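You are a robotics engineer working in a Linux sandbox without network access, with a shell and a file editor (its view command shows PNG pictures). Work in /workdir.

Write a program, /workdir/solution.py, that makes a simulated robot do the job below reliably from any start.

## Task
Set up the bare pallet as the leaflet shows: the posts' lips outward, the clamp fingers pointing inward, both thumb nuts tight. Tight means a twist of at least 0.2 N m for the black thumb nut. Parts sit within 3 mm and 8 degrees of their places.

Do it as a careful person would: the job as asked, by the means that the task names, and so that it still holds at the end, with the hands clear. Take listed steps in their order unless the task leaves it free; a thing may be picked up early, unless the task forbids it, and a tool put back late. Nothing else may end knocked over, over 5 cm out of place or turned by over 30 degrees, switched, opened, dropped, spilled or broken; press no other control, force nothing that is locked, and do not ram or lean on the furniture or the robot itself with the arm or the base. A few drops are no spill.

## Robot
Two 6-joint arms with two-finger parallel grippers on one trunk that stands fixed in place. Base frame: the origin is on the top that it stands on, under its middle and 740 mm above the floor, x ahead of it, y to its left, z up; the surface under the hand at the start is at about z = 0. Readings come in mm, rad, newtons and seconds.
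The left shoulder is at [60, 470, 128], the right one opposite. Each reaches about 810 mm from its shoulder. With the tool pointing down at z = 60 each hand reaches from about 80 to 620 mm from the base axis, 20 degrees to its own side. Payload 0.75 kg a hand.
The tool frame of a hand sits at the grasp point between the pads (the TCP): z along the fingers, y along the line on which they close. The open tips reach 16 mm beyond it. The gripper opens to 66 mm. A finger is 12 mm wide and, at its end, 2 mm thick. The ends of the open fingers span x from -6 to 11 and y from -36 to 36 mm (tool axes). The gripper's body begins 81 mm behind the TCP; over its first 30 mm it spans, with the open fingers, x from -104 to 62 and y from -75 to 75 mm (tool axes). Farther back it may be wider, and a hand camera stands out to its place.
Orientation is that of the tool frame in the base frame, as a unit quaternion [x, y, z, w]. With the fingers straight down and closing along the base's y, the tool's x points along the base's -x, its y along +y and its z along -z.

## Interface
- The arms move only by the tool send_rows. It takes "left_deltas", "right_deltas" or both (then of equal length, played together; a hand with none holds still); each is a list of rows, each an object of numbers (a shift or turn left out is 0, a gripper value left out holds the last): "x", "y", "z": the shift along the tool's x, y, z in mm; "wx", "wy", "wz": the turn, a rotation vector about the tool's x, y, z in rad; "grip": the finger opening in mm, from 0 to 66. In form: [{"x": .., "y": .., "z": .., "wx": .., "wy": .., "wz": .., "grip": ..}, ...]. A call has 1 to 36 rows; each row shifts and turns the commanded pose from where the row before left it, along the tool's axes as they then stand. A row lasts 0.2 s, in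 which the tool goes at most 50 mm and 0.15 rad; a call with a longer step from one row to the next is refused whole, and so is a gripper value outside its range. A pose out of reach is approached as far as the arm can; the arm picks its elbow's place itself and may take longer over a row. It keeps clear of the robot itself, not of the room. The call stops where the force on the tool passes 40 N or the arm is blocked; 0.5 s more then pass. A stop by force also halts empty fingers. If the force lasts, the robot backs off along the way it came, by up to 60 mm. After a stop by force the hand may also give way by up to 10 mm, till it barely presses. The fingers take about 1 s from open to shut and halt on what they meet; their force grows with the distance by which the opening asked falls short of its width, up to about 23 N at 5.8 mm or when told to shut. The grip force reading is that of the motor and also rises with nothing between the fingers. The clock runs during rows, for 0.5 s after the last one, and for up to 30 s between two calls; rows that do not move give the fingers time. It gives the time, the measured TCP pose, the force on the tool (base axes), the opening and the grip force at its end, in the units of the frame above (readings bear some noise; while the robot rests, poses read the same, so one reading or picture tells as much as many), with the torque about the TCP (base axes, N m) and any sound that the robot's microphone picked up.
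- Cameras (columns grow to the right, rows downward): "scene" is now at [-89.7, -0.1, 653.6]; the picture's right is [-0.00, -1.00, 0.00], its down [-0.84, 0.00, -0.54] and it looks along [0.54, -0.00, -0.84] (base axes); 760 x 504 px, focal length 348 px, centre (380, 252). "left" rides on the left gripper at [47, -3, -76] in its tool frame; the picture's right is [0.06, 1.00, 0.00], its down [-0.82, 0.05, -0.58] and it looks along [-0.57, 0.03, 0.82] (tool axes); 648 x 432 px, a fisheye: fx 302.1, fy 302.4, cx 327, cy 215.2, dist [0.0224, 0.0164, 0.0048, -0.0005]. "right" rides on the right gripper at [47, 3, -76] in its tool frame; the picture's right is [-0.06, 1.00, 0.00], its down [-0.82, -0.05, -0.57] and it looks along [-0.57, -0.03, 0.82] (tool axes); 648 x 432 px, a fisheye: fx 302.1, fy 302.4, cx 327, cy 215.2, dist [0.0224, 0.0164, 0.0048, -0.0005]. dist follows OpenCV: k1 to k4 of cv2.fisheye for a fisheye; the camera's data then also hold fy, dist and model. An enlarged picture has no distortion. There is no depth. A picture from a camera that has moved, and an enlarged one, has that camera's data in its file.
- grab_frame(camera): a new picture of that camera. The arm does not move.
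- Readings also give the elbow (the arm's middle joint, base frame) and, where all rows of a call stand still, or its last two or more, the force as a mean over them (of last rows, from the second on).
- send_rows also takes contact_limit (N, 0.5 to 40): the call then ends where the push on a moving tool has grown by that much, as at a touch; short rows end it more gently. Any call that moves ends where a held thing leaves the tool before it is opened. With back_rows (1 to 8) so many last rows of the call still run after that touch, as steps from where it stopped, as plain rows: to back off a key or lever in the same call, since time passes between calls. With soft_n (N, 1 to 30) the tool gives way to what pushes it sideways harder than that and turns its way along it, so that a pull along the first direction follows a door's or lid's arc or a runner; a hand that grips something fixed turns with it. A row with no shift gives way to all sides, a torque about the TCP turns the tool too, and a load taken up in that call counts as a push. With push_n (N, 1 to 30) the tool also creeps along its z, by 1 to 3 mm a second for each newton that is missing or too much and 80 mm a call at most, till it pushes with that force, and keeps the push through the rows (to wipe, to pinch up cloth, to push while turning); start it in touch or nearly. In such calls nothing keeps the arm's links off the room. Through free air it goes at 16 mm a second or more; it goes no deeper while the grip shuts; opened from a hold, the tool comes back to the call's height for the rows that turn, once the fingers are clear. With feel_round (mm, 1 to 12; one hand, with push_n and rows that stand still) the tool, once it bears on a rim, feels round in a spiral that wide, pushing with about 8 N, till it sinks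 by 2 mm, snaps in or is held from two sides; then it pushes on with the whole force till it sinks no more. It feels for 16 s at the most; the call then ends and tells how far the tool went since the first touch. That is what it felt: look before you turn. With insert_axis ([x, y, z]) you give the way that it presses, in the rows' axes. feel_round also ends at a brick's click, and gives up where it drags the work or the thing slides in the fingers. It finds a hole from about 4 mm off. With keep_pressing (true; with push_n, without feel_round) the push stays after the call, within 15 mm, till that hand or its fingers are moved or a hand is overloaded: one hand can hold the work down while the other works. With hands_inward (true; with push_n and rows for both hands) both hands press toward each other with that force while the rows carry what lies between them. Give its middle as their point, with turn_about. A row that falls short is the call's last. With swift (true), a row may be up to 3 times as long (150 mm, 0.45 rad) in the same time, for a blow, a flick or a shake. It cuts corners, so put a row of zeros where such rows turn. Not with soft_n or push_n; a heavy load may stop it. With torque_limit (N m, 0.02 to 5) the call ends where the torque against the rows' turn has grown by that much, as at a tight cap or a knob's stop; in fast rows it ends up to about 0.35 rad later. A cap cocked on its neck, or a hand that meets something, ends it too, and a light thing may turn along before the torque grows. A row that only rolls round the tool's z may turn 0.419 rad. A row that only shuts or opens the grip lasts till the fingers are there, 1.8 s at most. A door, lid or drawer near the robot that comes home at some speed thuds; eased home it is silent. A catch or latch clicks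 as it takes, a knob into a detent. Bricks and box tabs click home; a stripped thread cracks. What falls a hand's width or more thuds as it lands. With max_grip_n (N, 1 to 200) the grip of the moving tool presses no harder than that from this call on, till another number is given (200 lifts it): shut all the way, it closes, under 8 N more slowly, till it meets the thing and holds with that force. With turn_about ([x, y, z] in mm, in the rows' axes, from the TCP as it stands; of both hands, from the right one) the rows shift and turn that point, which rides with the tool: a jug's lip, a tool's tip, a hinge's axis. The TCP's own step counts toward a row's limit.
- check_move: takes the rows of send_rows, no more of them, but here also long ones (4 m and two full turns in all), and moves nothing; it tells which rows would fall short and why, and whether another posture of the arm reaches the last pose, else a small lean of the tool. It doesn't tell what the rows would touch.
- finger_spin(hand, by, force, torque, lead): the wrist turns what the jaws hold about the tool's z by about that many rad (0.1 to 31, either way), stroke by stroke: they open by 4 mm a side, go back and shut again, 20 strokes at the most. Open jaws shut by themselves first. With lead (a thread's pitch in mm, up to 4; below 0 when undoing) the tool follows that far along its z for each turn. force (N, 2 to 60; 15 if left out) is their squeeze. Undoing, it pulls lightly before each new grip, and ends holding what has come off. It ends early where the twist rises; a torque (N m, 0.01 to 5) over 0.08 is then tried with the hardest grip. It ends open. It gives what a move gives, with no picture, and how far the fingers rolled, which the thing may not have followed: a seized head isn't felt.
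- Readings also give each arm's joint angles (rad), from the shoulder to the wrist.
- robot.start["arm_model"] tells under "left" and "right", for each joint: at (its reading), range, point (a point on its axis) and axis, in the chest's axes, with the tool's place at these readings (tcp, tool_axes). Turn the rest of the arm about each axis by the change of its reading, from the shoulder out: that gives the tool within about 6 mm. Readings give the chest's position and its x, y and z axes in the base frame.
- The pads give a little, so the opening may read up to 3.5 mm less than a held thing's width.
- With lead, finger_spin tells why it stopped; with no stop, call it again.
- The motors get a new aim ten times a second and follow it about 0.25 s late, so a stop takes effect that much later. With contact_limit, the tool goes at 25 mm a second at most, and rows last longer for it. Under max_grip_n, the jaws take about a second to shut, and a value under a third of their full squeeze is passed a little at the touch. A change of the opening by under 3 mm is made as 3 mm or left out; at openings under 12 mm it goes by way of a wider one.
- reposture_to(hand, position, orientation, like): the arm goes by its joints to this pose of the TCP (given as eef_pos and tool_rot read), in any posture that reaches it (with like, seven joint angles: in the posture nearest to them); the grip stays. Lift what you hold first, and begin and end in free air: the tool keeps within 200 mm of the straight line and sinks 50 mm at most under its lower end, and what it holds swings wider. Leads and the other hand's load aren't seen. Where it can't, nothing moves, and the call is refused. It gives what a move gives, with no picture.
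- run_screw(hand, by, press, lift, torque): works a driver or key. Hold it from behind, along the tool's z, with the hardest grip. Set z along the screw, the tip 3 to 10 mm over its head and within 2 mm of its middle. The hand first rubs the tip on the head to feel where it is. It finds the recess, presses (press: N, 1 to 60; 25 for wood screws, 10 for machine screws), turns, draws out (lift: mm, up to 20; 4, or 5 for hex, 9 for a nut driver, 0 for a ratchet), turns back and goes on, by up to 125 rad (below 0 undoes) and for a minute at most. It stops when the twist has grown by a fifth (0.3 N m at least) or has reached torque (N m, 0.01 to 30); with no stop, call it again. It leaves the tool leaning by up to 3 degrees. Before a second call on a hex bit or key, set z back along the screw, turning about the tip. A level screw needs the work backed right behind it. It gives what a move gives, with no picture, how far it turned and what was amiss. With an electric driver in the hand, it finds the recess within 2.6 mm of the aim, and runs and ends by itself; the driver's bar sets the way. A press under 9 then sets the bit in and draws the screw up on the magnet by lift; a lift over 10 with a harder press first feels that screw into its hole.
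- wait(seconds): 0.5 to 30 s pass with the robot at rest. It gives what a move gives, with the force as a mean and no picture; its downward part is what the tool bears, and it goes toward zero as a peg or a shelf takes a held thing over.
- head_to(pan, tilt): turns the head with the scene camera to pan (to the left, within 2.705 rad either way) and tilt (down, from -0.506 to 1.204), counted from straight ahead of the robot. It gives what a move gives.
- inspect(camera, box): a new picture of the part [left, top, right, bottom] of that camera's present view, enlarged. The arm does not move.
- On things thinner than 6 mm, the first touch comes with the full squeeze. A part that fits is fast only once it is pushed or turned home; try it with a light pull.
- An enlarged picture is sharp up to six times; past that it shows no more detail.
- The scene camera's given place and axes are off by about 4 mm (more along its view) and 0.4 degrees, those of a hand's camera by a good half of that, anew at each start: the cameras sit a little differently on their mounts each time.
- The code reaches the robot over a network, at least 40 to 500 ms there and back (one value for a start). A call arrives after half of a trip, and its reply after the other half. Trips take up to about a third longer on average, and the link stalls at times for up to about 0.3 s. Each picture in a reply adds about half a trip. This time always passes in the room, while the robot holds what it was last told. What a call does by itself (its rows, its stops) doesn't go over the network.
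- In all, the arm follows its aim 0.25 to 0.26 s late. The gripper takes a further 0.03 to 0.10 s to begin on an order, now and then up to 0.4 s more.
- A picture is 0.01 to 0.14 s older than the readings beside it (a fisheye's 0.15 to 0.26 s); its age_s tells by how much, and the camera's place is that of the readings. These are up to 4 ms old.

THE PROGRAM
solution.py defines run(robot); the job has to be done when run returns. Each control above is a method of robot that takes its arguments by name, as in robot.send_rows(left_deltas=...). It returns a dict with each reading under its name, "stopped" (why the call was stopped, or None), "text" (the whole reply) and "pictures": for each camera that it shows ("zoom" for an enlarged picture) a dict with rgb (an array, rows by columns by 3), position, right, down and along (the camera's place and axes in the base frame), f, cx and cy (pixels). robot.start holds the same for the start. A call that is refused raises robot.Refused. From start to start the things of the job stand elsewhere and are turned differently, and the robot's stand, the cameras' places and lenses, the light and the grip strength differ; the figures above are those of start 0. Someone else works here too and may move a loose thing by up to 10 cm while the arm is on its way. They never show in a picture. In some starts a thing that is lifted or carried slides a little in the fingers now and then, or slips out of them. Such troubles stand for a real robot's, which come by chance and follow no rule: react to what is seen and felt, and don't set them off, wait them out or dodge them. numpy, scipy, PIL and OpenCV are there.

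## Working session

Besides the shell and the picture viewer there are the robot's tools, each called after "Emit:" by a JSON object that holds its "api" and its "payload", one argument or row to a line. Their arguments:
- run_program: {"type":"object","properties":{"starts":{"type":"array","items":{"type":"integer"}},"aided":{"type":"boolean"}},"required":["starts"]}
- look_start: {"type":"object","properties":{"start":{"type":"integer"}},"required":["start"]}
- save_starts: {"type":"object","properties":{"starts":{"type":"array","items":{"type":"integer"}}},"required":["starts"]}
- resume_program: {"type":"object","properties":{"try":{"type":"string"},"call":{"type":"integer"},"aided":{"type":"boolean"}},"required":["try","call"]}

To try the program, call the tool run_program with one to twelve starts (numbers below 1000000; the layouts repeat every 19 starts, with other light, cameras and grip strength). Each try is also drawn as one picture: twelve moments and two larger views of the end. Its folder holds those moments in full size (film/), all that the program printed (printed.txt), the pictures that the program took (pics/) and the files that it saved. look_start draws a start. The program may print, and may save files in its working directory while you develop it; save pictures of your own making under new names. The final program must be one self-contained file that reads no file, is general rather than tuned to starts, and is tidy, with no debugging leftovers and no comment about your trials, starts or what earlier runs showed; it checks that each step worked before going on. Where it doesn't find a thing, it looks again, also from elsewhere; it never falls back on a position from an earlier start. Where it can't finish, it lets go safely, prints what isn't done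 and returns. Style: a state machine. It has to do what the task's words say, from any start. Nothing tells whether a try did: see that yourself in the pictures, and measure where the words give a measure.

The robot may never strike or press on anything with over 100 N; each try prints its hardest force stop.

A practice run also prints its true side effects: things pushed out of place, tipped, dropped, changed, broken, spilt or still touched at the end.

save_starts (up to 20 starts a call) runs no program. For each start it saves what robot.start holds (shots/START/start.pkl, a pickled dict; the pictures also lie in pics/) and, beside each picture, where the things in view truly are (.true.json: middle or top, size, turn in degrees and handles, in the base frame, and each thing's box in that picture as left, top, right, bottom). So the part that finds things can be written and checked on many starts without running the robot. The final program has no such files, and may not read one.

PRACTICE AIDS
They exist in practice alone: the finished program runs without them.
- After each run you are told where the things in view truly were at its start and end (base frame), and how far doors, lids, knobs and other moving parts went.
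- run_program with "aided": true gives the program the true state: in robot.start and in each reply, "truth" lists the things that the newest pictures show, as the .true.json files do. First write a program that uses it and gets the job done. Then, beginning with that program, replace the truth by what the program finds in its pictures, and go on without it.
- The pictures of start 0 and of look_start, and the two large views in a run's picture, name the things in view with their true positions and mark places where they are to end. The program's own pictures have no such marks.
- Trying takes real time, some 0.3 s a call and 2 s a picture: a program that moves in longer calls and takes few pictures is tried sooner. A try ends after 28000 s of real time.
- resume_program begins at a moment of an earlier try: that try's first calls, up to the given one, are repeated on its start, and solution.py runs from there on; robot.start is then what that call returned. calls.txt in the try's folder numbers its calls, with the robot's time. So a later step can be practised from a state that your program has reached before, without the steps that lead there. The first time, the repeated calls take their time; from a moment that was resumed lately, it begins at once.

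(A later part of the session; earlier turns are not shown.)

```bash
cd /workdir; cat src/p4_survey.py
```

```text
# ------------------------------------------------------------------ what stands where on the bench

BENCH_LEVEL = 128.0               # the brightness to which the bare bench is scaled in a survey
BENCH_NEAR, BENCH_SIDE = -40.0, 520.0        # so far the bench reaches at least
MAST = Shape([drum(62, 0, 15, 'black'), box(-42, 42, -42, 42, 0, 60, 'black', 50),
              *(box(-24 - z / 3, 35 - z / 3, -25, 25, z, z + 25, 'black', 50) for z in range(0, 400, 25))])
ARM_BASE = Shape([drum(112, 0, 22, 'black'), drum(80, 0, 125, 'black'), box(-200, 0, -80, 80, 0, 100, 'black', 50)])


@dataclass(eq=False)
class Thing:
    kind: Kind
    pose: np.ndarray
    seat: np.ndarray = None       # the place in the pallet's frame that it has been fitted to
    held: np.ndarray = None       # its pose in the hand's frame, while it is gripped
    tight: bool = False

    @property
    def middle(self):
        return apply(self.pose, self.kind.shape.middle)


def resting(kind, down, turn=0.0, place=(0, 0, 0)):
    """The pose in which that direction of the kind points down, with its middle over the place."""
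    R = rot_z(turn) @ (rot_x(math.pi) if down[2] > 0.5 else rot(np.cross(down, -UP) * math.pi / 2))
    middle, lowest = R @ kind.shape.middle, -(kind.shape.corners @ down).max()
    return pose(R, np.subtract(place, [middle[0], middle[1], lowest]))


def turns_of(kind, down, step):
    """The turns about the vertical that differ for a thing that rests so."""
    if kind.round and abs(down[2]) > 0.5:
        return [0.0]
    return np.arange(0, math.pi / 2 if kind is BLOCK else 2 * math.pi, step)


class Spots:
    """Where a view shows each colour that the parts are spotted by. Also sets the view's white balance."""

    def __init__(self, view):
        self.view, self.step = view, max(1, round(1.5 * view.scale(view.at_height(view.size / 2, 0)[0])))
        small = view.image[::self.step, ::self.step]
        rows, columns = np.indices(small.shape[:2]) * self.step
        self.ground = view.at_height(np.c_[columns.ravel(), rows.ravel()], 0).reshape(small.shape)
        self.ahead = (self.ground[..., 0] > BENCH_NEAR) & ~self.covered(view.blockers)
        self.inside = self.ahead & (abs(self.ground[..., 1]) < BENCH_SIDE)
        level = np.median(small[self.inside & (self.ground[..., 0] < 600)], 0)
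        r, g, b = np.moveaxis(small / level, 2, 0)
        view.image *= (BENCH_LEVEL / level).astype(np.float32)
        grey = (r + g + b) / 3
        around = cv2.medianBlur(np.clip(100 * grey, 1, 255).astype(np.uint8), 41) / 100
        self.masks = {'blue': (b > 1.8 * r) & (b > 1.3 * g) & (b > 0.3), 'green': (g > 1.5 * r) & (g > 1.3 * b) & (g > 0.25),
                      'red': (r > 2 * g) & (r > 2 * b) & (r > 0.4), 'brass': (r > 2 * b) & (g > 1.6 * b) & (r < 2 * g) & (r > 0.25)}
        neutral = np.maximum(r, b) < 1.3 * np.minimum(r, b)
        self.masks.update(slate=neutral & (abs(grey - 0.55) < 0.11), white=neutral & (grey > 1.2),
                          plain=neutral & (abs(grey / around - 1) > 0.17))
        self.masks.update(black=neutral & (grey < 0.52), metal=neutral & (grey > 0.42))
        self.bare = neutral & (abs(grey - 0.95) < 0.27)

    def covered(self, items, grow=3):
        """The pixels that the (shape, pose) pairs cover."""
        mask = np.zeros(self.ground.shape[:2], np.uint8)
        for shape, T in items:
            for solid in shape.solids:
                corners = (self.view.project(apply(T, solid.corners)) / self.step).clip(-5000, 5000)
                cv2.fillConvexPoly(mask, cv2.convexHull(np.rint(corners).astype(np.int32)), 1)
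        return cv2.dilate(mask, np.ones((2 * grow + 1,) * 2, np.uint8)) > 0

    def agreement(self, shape, T):
        """The share of the shape's picture that has its material's colour, for the worst material."""
        outlines = [np.rint(self.view.project(apply(T, s.corners)) / self.step).astype(np.int32) for s in shape.solids]
        low = np.maximum(np.vstack(outlines).min(0), 0)
        high = np.minimum(np.vstack(outlines).max(0) + 1, self.inside.shape[::-1])
        if (high <= low).any():
            return 0.0
        materials = sorted({solid.material for solid in shape.solids})
        labels = np.zeros((high - low)[::-1], np.uint8)
        for k in np.argsort([-norm(apply(T, solid.middle) - self.view.eye) for solid in shape.solids]):
            cv2.fillConvexPoly(labels, cv2.convexHull(outlines[k] - low), 1 + materials.index(shape.solids[k].material))
        shares = []
        for k, material in enumerate(materials):
            core = cv2.erode((labels == k + 1).astype(np.uint8), np.ones((3, 3), np.uint8), borderValue=0) > 0
            shares.append((self.masks[material][low[1]:high[1], low[0]:high[0]][core].sum() + 5) / (core.sum() + 5))
        return min(shares)

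    def strongest(self, mask, size):
        """The pixel round which the mask is densest, over about 'size' mm, and how dense it is there."""
        density = cv2.GaussianBlur(mask.astype(np.float32), (0, 0), size / 1.6)
        _, most, _, where = cv2.minMaxLoc(density)
        return np.array(where) * float(self.step), most

    def end_of_bench(self, coordinate, within, start, stop, least):
        """The first value of the coordinate at which less than that share is bare bench."""
        for value in np.arange(start, stop, 5.0):
            strip = within & (abs(coordinate - value) < 5)
            if not strip.any() or self.bare[strip].mean() < least:
                return value
        return stop

    def patches(self, cue, smallest, within=True):
        """The ground points under each patch of that colour."""
        count, labels, stats, _ = cv2.connectedComponentsWithStats((self.masks[cue] & self.inside & within).astype(np.uint8))
        return [self.ground[labels == k] for k in range(1, count) if stats[k, cv2.CC_STAT_AREA] > smallest]


class Bench:
    """What is known of the bench. The pallet, as first seen from the head, fixes the frame."""

    def __init__(self, shoulders):
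        self.robot = [(MAST, np.eye(4))] + [(ARM_BASE, pose(None, (*s[:2], 0))) for s in shoulders]
        self.pallet = self.head_camera = self.leaflet = None
        self.wall, self.sides = 900.0, [-BENCH_SIDE, BENCH_SIDE]
        self.things = []
        self.refuted = []         # things that a closer look did not bear out

    def fixtures(self):
        return self.robot + ([] if self.leaflet is None else [(LEAFLET, self.leaflet)])

    def others(self, but=None):
        return [(PALLET, self.pallet)] + [(t.kind.shape, t.pose) for t in self.things if t is not but and t.held is None]

    def missing(self, kind):
        return (len(kind.seats) or 2) - sum(t.kind is kind for t in self.things)

    def floor_under(self, point):
        """The height of what would bear a thing at that point."""
        bearers = [(PALLET, self.pallet, PALLET_TOP)]
        bearers += [(BLOCK.shape, t.pose, BLOCK_TOP) for t in self.things if t.kind is BLOCK]
        return max([top for shape, T, top in bearers if shape.solids[0].distance(apply(inv(T), [[*point[:2], 10]]))[0] < 0] + [0.0])

    # ---- from the head

    def survey(self, view):
        """Brings all up to date from a view of the whole bench. Tells whether the pallet showed."""
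        if self.head_camera is not None:
            view.pose = self.head_camera
        if not self.find_pallet(view, Spots(view)):
            return False
        spots = Spots(view)
        self.find_furniture(spots)
        for thing in [t for t in self.things if t.seat is None and t.held is None]:
            if self.presence(view, thing) < 0.5:
                self.things.remove(thing)
        self.search(spots)
        return True

    def presence(self, view, thing):
        """How clearly the view shows the thing where it is thought to be."""
        near = spread([0.5 * DEG, 0.5 * DEG, 3 * DEG], [3, 3, 0.5])
        return merit(fit_shape(thing.kind.shape, [view], thing.pose, near, others=self.others(thing)))

    def find_pallet(self, view, spots):
        others = self.others()[1:]
        for guess in self.pallet_guesses(view, spots):
            on_bench = spread([0.001 * DEG, 0.001 * DEG, 3 * DEG], [10, 10, 0.01])
            start = search_shape(PALLET, view, guess, on_bench, 20, np.linspace(-2, 2, 5) * DEG, others).pose
            fit = fit_shape(PALLET, [view], guess, on_bench, start, others, reach=8)
            if self.head_camera is None:
                seen = fit_shape(PALLET, [view], fit.pose, spread(0.5 * DEG, 4), pivot=view.eye, reach=8)
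                if seen.share > 0.7:
                    view.pose = self.head_camera = fit.pose @ inv(seen.pose) @ view.pose
                    fit.share = seen.share
            if fit.share > 0.7:
                for thing in self.things:
                    thing.pose = thing.pose if thing.seat is None else fit.pose @ inv(self.pallet) @ thing.pose
                self.pallet = fit.pose
                return True
        return False

    def pallet_guesses(self, view, spots):
        if self.pallet is not None:
            yield self.pallet
        for patch in sorted(spots.patches('white', 4000), key=lambda points: points[:, 0].mean()):
            top = view.eye + (patch - view.eye) * (1 - PALLET_TOP / view.eye[2])
            middle, sides, angle = cv2.minAreaRect(top[:, :2].astype(np.float32))
            for turn in (0, 180):
                R = rot_z((angle + turn + 90 * (sides[1] > sides[0])) * DEG)
                yield pose(R, np.r_[middle, PALLET_TOP] - R[:, 0] * PALLET.middle[0])

    def find_furniture(self, spots):
        """Finds the wall behind the bench, its sides, and the foot of the leaflet."""
        x, y = spots.ground[..., 0], spots.ground[..., 1]
        self.wall = spots.end_of_bench(x, spots.inside, self.pallet[0, 3] + 150, 1000, 0.15)
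        across = (x > 250) & (x < self.wall - 30)
        self.sides = [side * spots.end_of_bench(side * y, across, BENCH_SIDE, 800, 0.5) for side in (-1, 1)]
        behind = ~spots.covered([(PALLET, self.pallet)]) & (x > self.pallet[0, 3]) & (x < self.wall)
        white = np.vstack(spots.patches('white', 250, behind) or [np.zeros((0, 3))])[:, :2]
        bins = np.rint(white[:, 1] / 10)
        foot = np.array([white[bins == k][white[bins == k, 0].argmin()] for k in np.unique(bins)])
        if len(foot) > 25:
            nearest = foot[np.argsort(foot[:, 0])[:len(foot) * 2 // 3]]
            sideways, forward = cv2.fitLine(nearest[:, ::-1].astype(np.float32), cv2.DIST_L1, 0, 0.01, 0.01).ravel()[:2]
            R = rot_z(-math.atan(forward / sideways))
            foot, front = foot @ R[:2, :2], np.median(nearest @ R[:2, 0])
            span = foot[abs(foot[:, 0] - front) < 12, 1]
            self.leaflet = pose(R @ rot_y(LEAFLET_LEAN), R @ [front, (span.min() + span.max()) / 2, 0])

    # ---- from any camera

    def search(self, spots):
        """Looks for the missing things: first on the bare bench, then on the pallet and blocks too."""
        x, y = spots.ground[..., 0], spots.ground[..., 1]
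        free = spots.ahead & (x < self.wall - 15) & (y > self.sides[0] + 10) & (y < self.sides[1] - 10)
        free &= ~spots.covered(self.fixtures(), 2)
        for thorough, cue in [(False, cue) for cue in ('slate', *COLOURS, 'plain')] + [(True, 'plain')]:
            kinds = [kind for kind in (BLOCK, *PARTS) if kind.cue == cue]
            if not any(map(self.missing, kinds)):
                continue
            known = [item for item in self.others() if item[0] not in (PALLET, BLOCK.shape) or cue in ('slate', 'plain') and not thorough]
            mask = spots.masks[cue] & free & ~spots.covered(known)
            size, least = (25, 0.5) if cue == 'slate' else (8, 0.45) if thorough else (5, 0.15)
            for _ in range(40):
                pixel, density = spots.strongest(mask, size)
                if density < least or not any(map(self.missing, kinds)):
                    break
                thing = self.identify(spots, kinds, pixel)
                if thing and self.missing(thing.kind) and self.has_room_for(thing):
                    self.things.append(thing)
                    mask &= ~spots.covered([(thing.kind.shape, thing.pose)])
                cv2.circle(mask.view(np.uint8), tuple(int(p / spots.step) for p in pixel), size + 2, 0, -1)

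    def has_room_for(self, thing):
        """Whether the thing would be on the bench, and not inside another."""
        points = apply(thing.pose, (thing.kind.shape.corners + thing.kind.shape.middle) / 2)
        overlap = any(shape.distance(apply(inv(T), points)).min() < -2 for shape, T in self.others()[1:] if shape is not BLOCK.shape)
        return self.sides[0] < thing.middle[1] < self.sides[1] and not overlap

    def poses_at(self, view, kind, pixel):
        """The poses in which a thing of that kind could rest with its middle at the pixel."""
        for floor in (0.0, BLOCK_TOP, PALLET_TOP)[:1 if kind is BLOCK else 3]:
            sunk = [(-UP, floor + kind.foot[2])] if floor and kind.foot[2] else []      # with its peg in a hole
            for down, foot in [(down, floor) for down in kind.rests] + sunk:
                place = view.at_height(pixel, apply(resting(kind, down), kind.shape.middle)[2] + foot)[0]
                at_seat = any(norm((self.pallet @ seat)[:2, 3] - place[:2]) < 12 for seat in kind.seats)
                if kind is BLOCK or self.floor_under(place) == floor and (foot == floor or floor == BLOCK_TOP or at_seat):
                    for turn in turns_of(kind, down, (6 if kind is BLOCK else 15) * DEG):
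                        yield resting(kind, down, turn, (*place[:2], foot))

    def refutations(self, thing):
        """How often a closer look has not borne out a thing like this one."""
        return sum(other.kind is thing.kind and norm((other.middle - thing.middle) * [1, 1, 4]) < 20
                   and other.pose[:3, 2] @ thing.pose[:3, 2] > 0.8 for other in self.refuted)

    def identify(self, spots, kinds, pixel):
        """The thing of one of these kinds that best explains the picture round the pixel, if any does."""
        view = spots.view
        place = view.at_height(pixel, 20)[0]
        others = [(shape, T) for shape, T in self.others() if norm(apply(T, shape.middle) - place) < shape.radius + 110]
        loose, fits = spread([1 * DEG, 1 * DEG, 15 * DEG], [20, 20, 0.7]), []
        for kind in kinds:
            reach, trials = view.scale(place) * (30 if kind is BLOCK else 16), []
            for T in self.poses_at(view, kind, pixel):
                edges = visible_edges(kind.shape, T, view, others)
                shift, score = best_shift(view, T, edges, reach)
                trials.append((score * len(edges) / (len(edges) + 15), T, edges, shift))
            for score, T, edges, shift in sorted(trials, key=lambda trial: -trial[0])[:6]:
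                if score > 0.15:
                    start = slid(view, T, edges, shift, apply(T, kind.shape.middle), loose)
                    fit = fit_shape(kind.shape, [view], T, loose, start, others)
                    shown = (fit.total + fit.faint_total) / len(visible_edges(kind.shape, fit.pose, view) or [1])
                    worth = merit(fit) * min(1, shown / 0.6) * min(1, spots.agreement(kind.shape, fit.pose) / 0.8)
                    thing = Thing(kind, fit.pose)
                    fits.append((worth * (1 if T[2, 2] > 0.9 else 0.96) * 0.82 ** self.refutations(thing), thing, fit))
        best, thing, fit = max(fits, key=lambda found: found[0], default=(0, None, None))
        if DEBUG is not None: DEBUG.append((pixel, fits))  #DBG
        return thing if best > 0.63 else None
DEBUG = None  #DBG
```

```bash
cd /workdir; cat src/p5_plan.py
```

```text
# ------------------------------------------------------------------ choosing grasps and places

FINGER_ROOM = ((2, 0.5), (2, 1.4), (4, 1.4), (7, 1.4))      # grades of room: sideways, and underneath
BODY_ROOM = ((2, 3), (7, 9), (11, 9), (16, 9))
ROOM_COST = np.array([np.inf, 25.0, 9.0, 3.0, 0.0])         # for none, one, ... of these grades
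TRAVEL_HEIGHT = 130.0             # of the lowest point of hand and load
RISE = 48.0                       # by which open fingers come clear of any part
LOOK_HEIGHT = 22.0                # over the mouth of a hole, from where the pallet is first sighted
STEEPEST = 56 * DEG
STAGE_COST = 8.0
CAMERA_SIGHT = unit(np.array([-43.0, 0.0, 85.0]))           # from a hand's camera to its pads, in the tool frame


def grid(*ranges):
    """Points that fill a box; each range is (from, to, count)."""
    return np.stack(np.meshgrid(*(np.linspace(*r) for r in ranges)), -1).reshape(-1, len(ranges))


def finger_points(opening):
    """Points along the long edges and the outer faces of the gripper's fingers."""
    points = []
    for solid in fingers(opening).solids:
        back, front = solid.corners[:4], solid.corners[4:]
        count = 7 if front[0, 2] > 0 else 4
        for share in np.linspace(0, 1, count):
            section = back + share * (front - back)
            points += [section, (section + np.roll(section, 1, 0)) / 2]
    return np.vstack(points)


HAND_BODY = np.vstack([grid((-30, 30, 5), (-76, 76, 11), (-115, -81, 2)), grid((-104, -40, 5), (-30, 30, 5), (-150, -81, 3)),
                       grid((34, 64, 3), (-22, 22, 4), (-110, -66, 3)), grid((-45, 45, 3), (-45, 45, 3), (-250, -170, 3))])


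def end_on(grasp):
    """Up to 1 as the hand's camera looks along the part's axis, so that its length and lean hardly show."""
    return max(1 - angle_between(grasp[:3, :3] @ CAMERA_SIGHT, -UP) / (22 * DEG), 0)


@functools.lru_cache(maxsize=None)
def grasps_of(kind, grip):
    """Hand poses in the kind's frame, and what each costs. Those in one row differ only by a spin of a round part."""
    rows, costs, closed = [], [], finger_points(grip.width + 2)
    for point, (depth, cost), tilt in itertools.product(grip.points, ((7, 0.0), (3, 3.0)), np.arange(72) * 5 * DEG):
        hands = [pose(rot_z(heading) @ rot_y(math.pi + tilt), point) @ pose(None, (-PAD_MIDDLE, 0, depth - TIP))
                 for heading in kind.headings or np.arange(24) * 15 * DEG]
        for row in [hands] if kind.round else [[hand] for hand in hands]:
            if kind.shape.distance(apply(row[0], closed)).min() > 0:
                rows.append(row)
                costs.append(cost + 6 * end_on(row[0]))
    return np.array(rows), np.array(costs)


class Relief:
    """The heights of all that stands on the bench, as a map."""
    CELL, CORNER, CELLS = 2.0, np.array([-260.0, -760.0]), (620, 760)

    def __init__(self, bench, but=None):
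        items = bench.fixtures() + bench.others(but)
        heights = np.zeros(self.CELLS, np.float32)
        for corners in sorted((apply(T, s.corners) for shape, T in items for s in shape.solids), key=lambda c: c[:, 2].max()):
            cells = np.rint((corners[:, :2] - self.CORNER)[:, ::-1] / self.CELL * 16).astype(np.int32)
            cv2.fillConvexPoly(heights, cv2.convexHull(cells), float(corners[:, 2].max()), shift=4)
        heights[int((bench.wall - 15 - self.CORNER[0]) / self.CELL):] = 2000
        self.heights, self._widened = heights, {}

    def widened(self, margin):
        if margin not in self._widened:
            size = 2 * round(margin / self.CELL) + 1
            self._widened[margin] = cv2.dilate(self.heights, cv2.getStructuringElement(cv2.MORPH_ELLIPSE, (size, size)))
        return self._widened[margin]

    def cells(self, points):
        cells = np.rint((points[..., :2] - self.CORNER) / self.CELL).astype(int).clip(0, np.subtract(self.CELLS, 1))
        return cells[..., 0], cells[..., 1]

    def room(self, hands, points, grades):
        """For each hand pose, how many of the grades of room its points have."""
        points = points @ np.swapaxes(hands[:, :3, :3], 1, 2) + hands[:, None, :3, 3]
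        cells = self.cells(points)
        return sum((self.widened(sideways)[cells] + under < points[..., 2]).all(1) for sideways, under in grades)

    def hand_room(self, hands, opening):
        return np.minimum(self.room(hands, finger_points(opening), FINGER_ROOM), self.room(hands, HAND_BODY, BODY_ROOM))


def strain(q):
    """What a posture costs: much near the ends of the joints' ranges, and no end beyond them."""
    slack = np.minimum(q - JOINTS_LOW, JOINTS_HIGH - q)
    cost = 3 * (np.maximum(1 - slack / 0.3, 0) ** 2).sum(-1) + 0.5 * q[..., 3] ** 2 + 0.03 * q[..., 5] ** 2
    cost += 9 * np.maximum(1 - slack[..., 2] / 0.55, 0) ** 2         # a stretched arm moves coarsely
    return np.where((slack > 0).all(-1) & (slack[..., 5] > 0.15), cost, np.inf)


def within_range(q):
    """The joints, with the wrist bent no farther than it goes."""
    return np.r_[q[:4], min(q[4], JOINTS_HIGH[4]), q[5]]


def pointing_down(place, heading=0.0, lean=0.0):
    """A hand pose that faces that heading, with its fingers leaning forward by so much."""
    return pose(rot_z(heading) @ rot_y(math.pi - lean), place)


def parking(arm):
    return pointing_down((*(arm.shoulder[:2] + [270, 0]), 220))


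def hand_costs(arm, hands, relief, opening, rise=RISE):
    """What each hand pose costs, from where the hand has to rise straight up by so much."""
    cost = np.full(len(hands), np.inf)
    keep = np.flatnonzero((-hands[:, 2, 2] > math.cos(STEEPEST)) & (abs(hands[:, 2, 1]) < 0.4))
    for height in (0.0, rise):
        if len(keep):
            extra = strain(arm.joints_for(shifted(hands[keep], UP * height)))
            cost[keep] = np.maximum(cost[keep], extra) if height else extra
            keep = keep[np.isfinite(extra)]
    if len(keep):
        hands = hands[keep]
        cost[keep] += ROOM_COST[relief.hand_room(hands, opening)]
        cost[keep] += (np.arccos(-hands[:, 2, 2].clip(-1, 1)) / (25 * DEG)) ** 2 + 40 * hands[:, 2, 1] ** 2
    return cost


def best_shove(arms, bench, thing):
    """The cheapest (cost, arm, hand pose, shift) by which closed fingers can push the part into the open."""
    corners = apply(thing.pose, thing.kind.shape.corners)
    foot = np.r_[thing.middle[:2], corners[:, 2].min() + 4]
    core = foot + (corners - foot) * [0.7, 0.7, 0]
    before, around, options = Relief(bench), Relief(bench, but=thing), [(np.inf, None, None, None)]
    for heading, arm in itertools.product(np.arange(24) * 15 * DEG, arms):
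        way = rot_z(heading)[:, 0]
        behind = ((corners - foot) @ way).min()
        hands = np.array([pointing_down(foot + way * (behind - gap), heading + turn, lean * DEG)
                          for gap in (12, 22) for turn in SQUARE for lean in range(-45, 46, 15)])
        hands = hands @ pose(None, (-PAD_MIDDLE, 0, -TIP))
        cost = hand_costs(arm, hands, before, 0)
        for length in range(15, 121, 15):
            if (around.heights[around.cells(core + way * (length - 10))] > foot[2]).any():
                break
            cost = np.maximum(cost, hand_costs(arm, shifted(hands, way * length), around, 0))
            end = foot + way * (length - 12)
            crowding = sum(around.widened(radius)[around.cells(end)] > foot[2] for radius in (16, 26, 36, 52))
            if length > 30:
                total = cost.min() + 12 * crowding + norm(end - BENCH_MIDDLE) / 12 + length / 30
                options.append((total, arm, hands[cost.argmin()], way * length))
    return min(options, key=lambda option: option[0])


def route(arm, T, relief, opening, load=None):
    """Joints that take the hand up, across and down to T, clear of all. 'load' is points in the hand's frame."""
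    points = np.vstack([finger_points(opening), HAND_BODY] + ([] if load is None else [load]))
    for extra, via in ((0, []), (50, []), (100, []), (50, [arm.joints_for(parking(arm))])):
        rises = [max(TRAVEL_HEIGHT + extra - apply(hand, points)[:, 2].min(), 0) for hand in (arm.pose, T)]
        up, down = ([within_range(arm.joints_for(arm.raised(hand, height) if height else hand))
                     for height in np.linspace(0, rise, 2 + int(rise / 24))] for hand, rise in zip((arm.pose, T), rises))
        stops = [up[-1], *via, down[-1]]
        across = [q for a, b in zip(stops, stops[1:]) for q in arm.joint_line(a, b, 42)]
        if relief.room(np.array([arm.pose_at(q) for q in across]), points, [(7, 15)]).all():
            return up[1:] + across + down[-2::-1]
    raise NoWay('there is no clear way for the hand')


@dataclass
class Place:
    """Where a part can be put, and what it will still cost to seat it from there."""
    pose: np.ndarray
    seat: np.ndarray = None
    further: float = 0.0


class Planner:
    """Chooses how one loose part gets to a free seat: at once, or by way of a new grip on the bench."""

    def __init__(self, arms, bench, thing, grip, gap):
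        self.arms, self.bench, self.thing, self.kind = arms, bench, thing, thing.kind
        self.grip, self.gap, self.opening = grip, gap, min(WIDE_OPEN, grip.width + 2 * gap)
        self.relief = Relief(bench, but=thing)
        self.grasps, self.grasp_costs = grasps_of(self.kind, grip)
        self.seats = [Place(bench.pallet @ seat, seat) for seat in self.kind.seats
                      if not any(other.seat is seat for other in bench.things)]

    def costs(self, arm, grasps, T, rise, seating=False):
        """What each grasp costs with the part at T, from where it has to rise straight up by so much."""
        hands = (T @ grasps).reshape(-1, 4, 4)
        cost = hand_costs(arm, hands, self.relief, self.opening, rise)
        if seating:
            keep = np.isfinite(cost)
            cost[keep] += 4 * np.maximum(1 - self.marks_in_sight(arm, hands[keep]) / 20, 0)
        return cost.reshape(grasps.shape[:2])

    def opening_at(self, hand):
        """The widest opening that leaves the fingers as much room there as the planned one."""
        room = [self.relief.hand_room(hand[None], opening)[0] for opening in (self.opening + 12, self.opening)]
        return min(WIDE_OPEN, self.opening + 12 * (room[0] >= room[1]))

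    def marks_in_sight(self, arm, hands):
        cameras = hands @ arm.mount
        marks = apply(self.bench.pallet, PALLET.marks[::7, :3]) - UP * self.kind.entry
        x, y, z = np.moveaxis((marks - cameras[:, None, :3, 3]) @ cameras[:, :3, :3], 2, 0)
        return ((abs(x) < 1.3 * z) & (abs(y) < 0.75 * z) & (z < 260)).sum(1)

    def place_costs(self, arm, grasps, place):
        seating = place.seat is not None
        return self.costs(arm, grasps, place.pose, max(RISE, seating * (self.kind.entry + LOOK_HEIGHT)), seating)

    def spots(self):
        """Bare spots on the bench, those first that both arms reach best."""
        spots = grid((100, 620, 27), (-440, 440, 45))
        cells = self.relief.cells(spots)
        crowding = sum(self.relief.widened(radius)[cells] > 0 for radius in (52, 66))
        rank = np.max([norm(spots - arm.shoulder[:2], axis=1) for arm in self.arms], 0) + 40 * crowding
        rank[self.relief.widened(40)[cells] > 0] = np.inf
        chosen = []
        for spot in spots[np.argsort(rank)[:np.isfinite(rank).sum()]]:
            if len(chosen) < 14 and all(norm(spot - other) > 35 + 3 * len(chosen) for other in chosen):
                chosen.append(spot)
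        return chosen

    def stages_for(self, down, onward, extra):
        """Places where the part rests that way, given what each row of grasps costs each arm from there on."""
        stages = []
        for spot in self.spots:
            for turn in turns_of(self.kind, down, 30 * DEG):
                T = resting(self.kind, down, turn, (*spot, 0))
                further = min(self.cheapest(arm, T, rest + self.grasp_costs) for arm, rest in zip(self.arms, onward))
                stages.append(Place(T, None, STAGE_COST + extra + min(further, 60.0)))
        return sorted(stages, key=lambda place: place.further)

    def cheapest(self, arm, T, rest):
        rows = np.isfinite(rest)
        return (self.costs(arm, self.grasps[rows], T, RISE).min(1) + rest[rows]).min(initial=np.inf)

    def onward(self, places):
        """For each arm, what it costs each row of grasps to finish by way of one of the places."""
        return [np.min([self.place_costs(arm, self.grasps, place).min(1) + place.further for place in places], 0)
                for arm in self.arms]

    def stands(self):
        """Places on the bench where the part can stand for a new grip."""
        return self.stages_for(-UP, self.onward(self.seats), self.kind.wobble)

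    def beds(self):
        """Places on the bench where a part that is not upright can lie, and be got at better."""
        upward = self.thing.pose[2, :3]
        if upward[2] > 0.7:
            return []
        side = min((down for down in self.kind.rests if not down[2]), key=lambda down: upward @ down)
        on_head = [Place(resting(self.kind, UP, 0, (*spot, 0)), None, 100.0) for spot in self.spots if upward[2] < -0.7]
        return self.stages_for(side, self.onward(self.seats + self.stands[:24:3]), 4.0) + on_head

    def best_place(self, arm, grasps, spent, seat=True):
        """The cheapest (cost, row of grasps, spin, place), given what each row has cost so far."""
        best, rows = (np.inf, 0, 0, None), np.flatnonzero(np.isfinite(spent))
        for places, least in (('seats', 0), ('stands', STAGE_COST), ('beds', 2 * STAGE_COST))[not seat:]:
            for place in getattr(self, places) if spent.min() + least < best[0] else ():
                if spent.min() + place.further < best[0]:
                    total = self.place_costs(arm, grasps[rows], place) + spent[rows, None] + place.further
                    row, spin = np.unravel_index(total.argmin(), total.shape)
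                    best = min(best, (total[row, spin], rows[row], spin, place), key=lambda option: option[0])
        return best

    def pick(self, shunned):
        """The cheapest (cost, arm, grasp) by which to take the part. Hand poses like shunned ones cost more."""
        options = []
        for arm in self.arms:
            here = self.costs(arm, self.grasps, self.thing.pose, RISE)
            for other, hand in shunned:
                if other is arm:
                    alike = np.einsum('rsij,ij->rs', (self.thing.pose @ self.grasps)[..., :3, :3], hand[:3, :3])
                    here += 1 + 4 * np.maximum(alike - 2, 0)
            cost, row, _, _ = self.best_place(arm, self.grasps, here.min(1) + self.grasp_costs)
            options.append((cost, arm, self.grasps[row, here[row].argmin()]))
        return min(options, key=lambda option: option[0])

    def put(self, arm, held, seat=True):
        """The cheapest place for the part as it is held (its pose in the hand's frame), or None."""
        spins = [pose(rot_z(turn)) for turn in (np.arange(24) * 15 * DEG if self.kind.round else [0.0])]
        _, _, spin, place = self.best_place(arm, np.array([[S @ inv(held) for S in spins]]), np.zeros(1), seat)
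        return place and Place(place.pose @ spins[spin], place.seat)
```

```bash
cd /workdir; sed -n 1,300p src/p6_job.py
```

```text
# ------------------------------------------------------------------ the job

MOST_SETBACKS = 16                # for one step of the leaflet
THREAD_LENGTH, THREAD_PITCH = 7.5, 1.25       # by which a nut runs down, in all and in one turn
NUT_GRIP_HEIGHT, NUT_OPENING = 13.5, 44.0
STROKE = 2.7                      # the last joint rolls between minus and plus this
SNUG, TIGHT_ENOUGH, TIGHT = 0.15, 0.28, 0.40  # N m beyond the wrist's own friction


class State(Enum):
    PREPARE = auto()
    SURVEY = auto()
    SEARCH = auto()
    PLAN = auto()
    SHOVE = auto()
    APPROACH = auto()
    GRIP = auto()
    CARRY = auto()
    SET_DOWN = auto()
    ALIGN = auto()
    INSERT = auto()
    RELEASE = auto()
    REACH_NUT = auto()
    RUN_DOWN = auto()
    TIGHTEN = auto()
    VERIFY = auto()
    RECOVER = auto()
    GIVE_UP = auto()
    DONE = auto()


def misfit(kind, T, goal):
    """How far a part at T is from the goal: sideways at its foot, upward, and in angle."""
    off = apply(T, kind.foot) - apply(goal, kind.foot)
    angle = angle_between(T[:3, 2], goal[:3, 2]) if kind.round else norm(rotvec(T[:3, :3] @ goal[:3, :3].T))
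    return norm(off[:2]), off[2], angle


def lookalikes(kind, T):
    """T, and the poses that could be taken for it from afar: spun about the part's axis, or end for end."""
    flips = [np.eye(4)]
    if kind is NUT or abs(T[2, 2]) < 0.7 and kind not in (SLEEVE, CLAMP):
        flips.append(displaced(np.eye(4), np.r_[math.pi, 0, 0, 0, 0, 0], kind.shape.middle))
    return [T @ flip @ pose(rot_z(turn)) for flip in flips for turn in (SQUARE if kind.headings is SQUARE else [0])]


class Job:
    """The state machine. Each state is a method that does one step, checks it and names the next state."""

    def __init__(self, robot):
        self.rig = Rig(robot)
        self.bench = Bench([arm.shoulder for arm in self.rig.arms])
        self.calibrated = []
        self.setbacks = collections.Counter()
        self.fumbles = self.retries = 0                   # troubles and fresh tries since the last grip
        self.shunned = collections.defaultdict(list)      # hand poses that have been tried, by kind
        self.arm = self.rig.arms[0]                       # the arm at work,
        self.thing = None                                 # the part that it works on,
        self.planner = self.grasp = self.place = None     # and the plan for that part

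    def run(self, state=State.PREPARE):
        while state is not State.DONE:
            trace('==', state.name, self.arm.name, self.thing and self.thing.kind.name, job=(self, state))  #DBG
            try:
                state = getattr(self, state.name.lower())()
            except Exception as trouble:
                if not isinstance(trouble, Trouble): HALT(trouble)  #DBG
                print(f'{state.name.lower()}: {trouble}')
                trace('TROUBLE', trouble)  #DBG
                self.setbacks[self.step] += 1
                state = (State.DONE if state is State.GIVE_UP else
                         State.GIVE_UP if self.setbacks[self.step] > MOST_SETBACKS else State.RECOVER)
        left = [kind.name for kind in PARTS if self.unfinished(kind)]
        print('Not done: ' + ', '.join(left) if left else 'The pallet is set up.')

    def unfinished(self, kind):
        done = [t for t in self.bench.things if t.kind is kind and t.seat is not None and (t.tight or kind is not NUT)]
        return len(done) < len(kind.seats)

    @property
    def step(self):
        """The kind of part that the leaflet calls for next."""
        return next(filter(self.unfinished, PARTS), None)

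    @property
    def held(self):
        return None if self.thing is None else self.thing.held

    # ---- helpers

    def travel(self, arm, T, opening=None, dither=0.0):
        loaded = self.held is not None and arm is self.arm
        load = apply(self.held, self.thing.kind.shape.corners) if loaded else None
        arm.follow(route(arm, T, Relief(self.bench), arm.opening if opening is None else opening, load), dither, opening)
        if norm(arm.pose[:3, 3] - T[:3, 3]) > 30:
            raise Trouble(f'the {arm.name} hand did not get where it was sent')

    def park(self, but=None):
        for arm in self.rig.arms:
            if arm is not but and norm(arm.pose[:3, 3] - parking(arm)[:3, 3]) > 30:
                self.travel(arm, parking(arm), WIDE_OPEN)

    def picture_of(self, T, doubt):
        """An enlarged picture from the hand, of the present part if it is within 'doubt' mm of T."""
        shape = self.thing.kind.shape
        return self.arm.look(apply(T, shape.middle), 2.3 * shape.radius + 2 * doubt)

    def sight(self, view, guesses, covariance, doubt, least=0.38):
        """Fits the present part in the view, starting from each guess. Returns its pose, or None."""
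        shape, others = self.thing.kind.shape, self.bench.others(self.thing)
        reach = doubt * view.scale(apply(guesses[0], shape.middle))
        upright_round = self.thing.kind.round and abs(guesses[0][2, 2]) > 0.9
        turns = (0.0,) if upright_round else np.linspace(-1, 1, 3) * covariance[2, 2] ** 0.5
        fits = [search_shape(shape, view, T, covariance, reach, turns, others) for T in guesses]
        fits = [fit_shape(shape, [view], T, covariance, fit.pose, others, reach=8) for T, fit in zip(guesses, fits)]
        fit = max(fits, key=lambda fit: merit(fit) + 0.03 * (fit is fits[0]))
        trace('sight', ' '.join('%.2f' % merit(f) for f in fits), d6(guesses[0], fit.pose), view=view, shape=self.thing.kind.name, T=fit.pose, others=others, guess=guesses[0])  #DBG
        return fit.pose if merit(fit) > least else None

    def has_lost_grip(self):
        return self.arm.opening < self.planner.grip.width - 5

    def sight_held(self, doubt):
        """Checks that the part is still in the fingers, and measures how it sits there."""
        arm, thing = self.arm, self.thing
        if self.has_lost_grip():
            raise Trouble(f'the {thing.kind.name} is not in the fingers')
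        for doubt in (doubt, 16):
            view = self.picture_of(arm.pose @ thing.held, doubt)
            fit = fit_held(thing.kind.shape, view, arm.pose, thing.held, self.bench.others(thing), 9 * view.scale(arm.pose[:3, 3]))
            trace('sight', '%.2f' % merit(fit), d6(thing.held, inv(arm.pose) @ fit.pose), view=view, shape=thing.kind.name, T=fit.pose, others=self.bench.others(thing), guess=arm.pose @ thing.held)  #DBG
            if merit(fit) > 0.38:
                thing.held = inv(arm.pose) @ fit.pose
                return
        raise Unseen(f'the {thing.kind.name} does not show in the fingers')

    def sight_pallet(self):
        """Measures where the hand is over the pallet."""
        view = self.arm.look()
        part = self.thing.pose if self.held is None else self.arm.pose @ self.held
        others = self.bench.others(self.thing)[1:] + [(self.thing.kind.shape, part)]
        before = self.arm.pose  #DBG
        seen = self.arm.calibrate(view, self.bench.pallet, others)
        trace('pallet', seen, d6(before, self.arm.pose), view=view, shape='pallet', T=self.bench.pallet, others=others)  #DBG
        if not seen:
            raise Trouble('the pallet does not show where it should be')

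    def let_go(self, dither=0.0):
        arm = self.arm
        arm.relax()
        arm.set_grip(self.planner.opening)
        self.thing.held = None
        arm.glide(lifted(arm.pose, RISE), 10, dither)

    # ---- getting to know the bench

    def prepare(self):
        """Clears the head's view, finds the pallet, and calibrates each arm over it."""
        if self.bench.pallet is None:
            self.find_pallet()
        else:
            self.survey()
        for arm in self.rig.arms:
            if arm not in self.calibrated:
                self.arm = arm
                self.park()
                self.calibrate(arm)
                self.calibrated.append(arm)
        return State.SURVEY

    def find_pallet(self):
        for arm in self.rig.arms:
            arm.glide(parking(arm), 35, grip=WIDE_OPEN)
        for pan, tilt in ((0.0, 1.08), (0.0, 0.95), (0.3, 1.05), (-0.3, 1.05)):
            self.rig.call('head_to', pan=pan, tilt=tilt)
            self.rig.call('wait', seconds=0.5)
            if self.bench.survey(self.rig.panorama()):
                return
        raise Trouble('the pallet does not show')

    def calibrate(self, arm):
        middle = apply(self.bench.pallet, PALLET.middle)[:2]
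        outward = math.atan2(*(middle - arm.shoulder[:2])[::-1])
        tips, views = arm.find_fingertips(), 0
        for turn, lean in ((0, 0), (80, 0), (-80, 0), (0, 25), (45, 10), (-45, 10)):
            if views < 4:
                heading = outward + turn * DEG
                place = np.r_[middle, 170] - rot_z(heading)[:, 0] * (80 + 2 * lean)
                self.travel(arm, arm.raised(pointing_down(place, heading, lean * DEG), 0))
                tips = tips or arm.find_fingertips()
                view = arm.look()
                before = arm.pose  #DBG
                views += arm.calibrate(view, self.bench.pallet, self.bench.others()[1:])
                trace('cal', tips, views, d6(before, arm.pose), view=view, shape='pallet', T=self.bench.pallet, others=self.bench.others()[1:])  #DBG
        if not tips or views < 3:
            raise Trouble(f'the {arm.name} arm could not be calibrated')

    def survey(self):
        self.park()
        view = self.rig.panorama()
        seen = self.bench.survey(view)
        trace('survey', seen, self.bench.pallet[:2, 3], '%.2f' % (math.atan2(self.bench.pallet[1, 0], self.bench.pallet[0, 0]) / DEG), 'missing', [k.name for k in (BLOCK, *PARTS) if self.bench.missing(k)], things=[(t.kind.name, t.pose) for t in self.bench.things])  #DBG
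        if not seen:
            raise Trouble('the pallet does not show')
        return State.PLAN

    def search(self):
        """Looks for a part that the survey missed: more closely from the head, then from both hands."""
        kind = self.step
        self.park()
        self.bench.survey(self.rig.panorama(fine=True))
        for arm in self.rig.arms:
            for distance, heading in ((400, -72), (440, -55), (440, -30), (420, -5), (230, -50), (540, -45)):
                if self.bench.missing(kind):
                    self.arm, heading = arm, heading * DEG * arm.side
                    self.park(but=arm)
                    place = np.r_[arm.shoulder[:2], 200] + rot_z(heading)[:, 0] * distance
                    with contextlib.suppress(NoWay):
                        self.travel(arm, arm.raised(pointing_down(place, heading, -10 * DEG), 0))
                    view = arm.look()
                    self.bench.search(Spots(view))
                    trace('handsearch', self.bench.missing(kind), view=view, shape='pallet', T=self.bench.pallet, others=self.bench.others()[1:])  #DBG
        if self.bench.missing(kind):
            self.bench.refuted.clear()
            self.setbacks[kind] += 4
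            raise Trouble(f'a {kind.name} is nowhere to be seen')
        return State.PLAN

    def plan(self):
        """Chooses the next part, the arm and the grasp."""
        kind = self.step
        if kind is None:
            return State.VERIFY
        if self.held is not None:
            self.planner = Planner(self.rig.arms, self.bench, self.thing, self.planner.grip, self.planner.gap)
            return State.CARRY
        things = [thing for thing in self.bench.things if thing.kind is kind]
        for self.thing in things:
            if kind is NUT and self.thing.seat is not None and not self.thing.tight:
                return State.REACH_NUT
        loose = [thing for thing in things if thing.seat is None]
        if not loose:
            return State.SEARCH
        for grip, gap in itertools.product(kind.grips, (11, 5)):
            planners = [Planner(self.rig.arms, self.bench, thing, grip, gap) for thing in loose]
            options = [(*planner.pick(self.shunned[kind]), planner) for planner in planners]
            cost, self.arm, self.grasp, self.planner = min(options, key=lambda option: option[0])
            if np.isfinite(cost):
                self.thing = self.planner.thing
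                trace('plan', kind.name, self.thing.pose[:3, 3], 'up %.2f' % self.thing.pose[2, 2], self.arm.name, 'cost %.1f' % cost, 'tilt %.0f' % (math.acos(min(1, -(self.thing.pose @ self.grasp)[2, 2])) / DEG), gap, grip.points)  #DBG
                return State.APPROACH
        self.thing = loose[0]
        return State.SHOVE

    # ---- taking a part

    def shove(self):
        """Pushes a part that the fingers cannot get round into the open."""
        thing = self.thing
        cost, arm, hand, shift = best_shove(self.rig.arms, self.bench, thing)
        try:
            if not np.isfinite(cost):
                raise Trouble(f'no hand can get at the {thing.kind.name}')
            trace('shove', thing.kind.name, thing.middle, arm.name, '%.1f' % cost, hand[:3, 3], hand[:3, 2], shift)  #DBG
            self.arm = arm
            self.park(but=arm)
            self.travel(arm, arm.raised(hand, RISE), 0.0, dither=2)
            arm.glide(hand, 8, dither=2)
            arm.glide(shifted(hand, shift), 4, contact_limit=15)
            arm.glide(arm.raised(shifted(arm.pose, -6 * unit(shift)), RISE), 8)
        finally:
            self.bench.things.remove(thing)
        self.setbacks[thing.kind] += 2
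        return State.SURVEY

    def approach(self):
        """Looks at the part from above it, then lowers the open fingers round it."""
        arm, thing, kind = self.arm, self.thing, self.thing.kind
        self.park(but=arm)
        hand = thing.pose @ self.grasp
        self.shunned[kind].append((arm, hand))
        self.travel(arm, arm.raised(hand, max(RISE, 102 - hand[2, 3])), self.planner.opening_at(hand), dither=2)
        view = self.picture_of(thing.pose, 14)
        T = self.sight(view, lookalikes(kind, thing.pose), spread([1 * DEG, 1 * DEG, 5 * DEG], [8, 8, 1.5]), 14)
        if T is None:
            self.bench.things.remove(thing)
            self.bench.refuted.append(thing)
            raise Trouble(f'the {kind.name} is not where it was seen')
        change, thing.pose = twist_between(thing.pose, T, thing.middle), T
        if norm(change[:3]) > 15 * DEG or norm(change[3:]) > 9:
            self.setbacks[kind] += 1
            self.shunned[kind].pop()
            return State.PLAN
        above = arm.straight_line(arm.joints, lifted(T @ self.grasp, RISE - 8), 16)
        arm.follow(above + arm.straight_line(above[-1], T @ self.grasp, 10), dither=2)
        for _ in range(4):
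            T = self.sight(self.picture_of(thing.pose, 6), [thing.pose], spread([1 * DEG, 1 * DEG, 2 * DEG], [3, 3, 1.5]), 6)
            if T is None:
                raise Trouble(f'the {kind.name} is not between the fingers')
            thing.pose, off = T, (inv(arm.pose) @ T @ self.grasp)[:3, 3]
```

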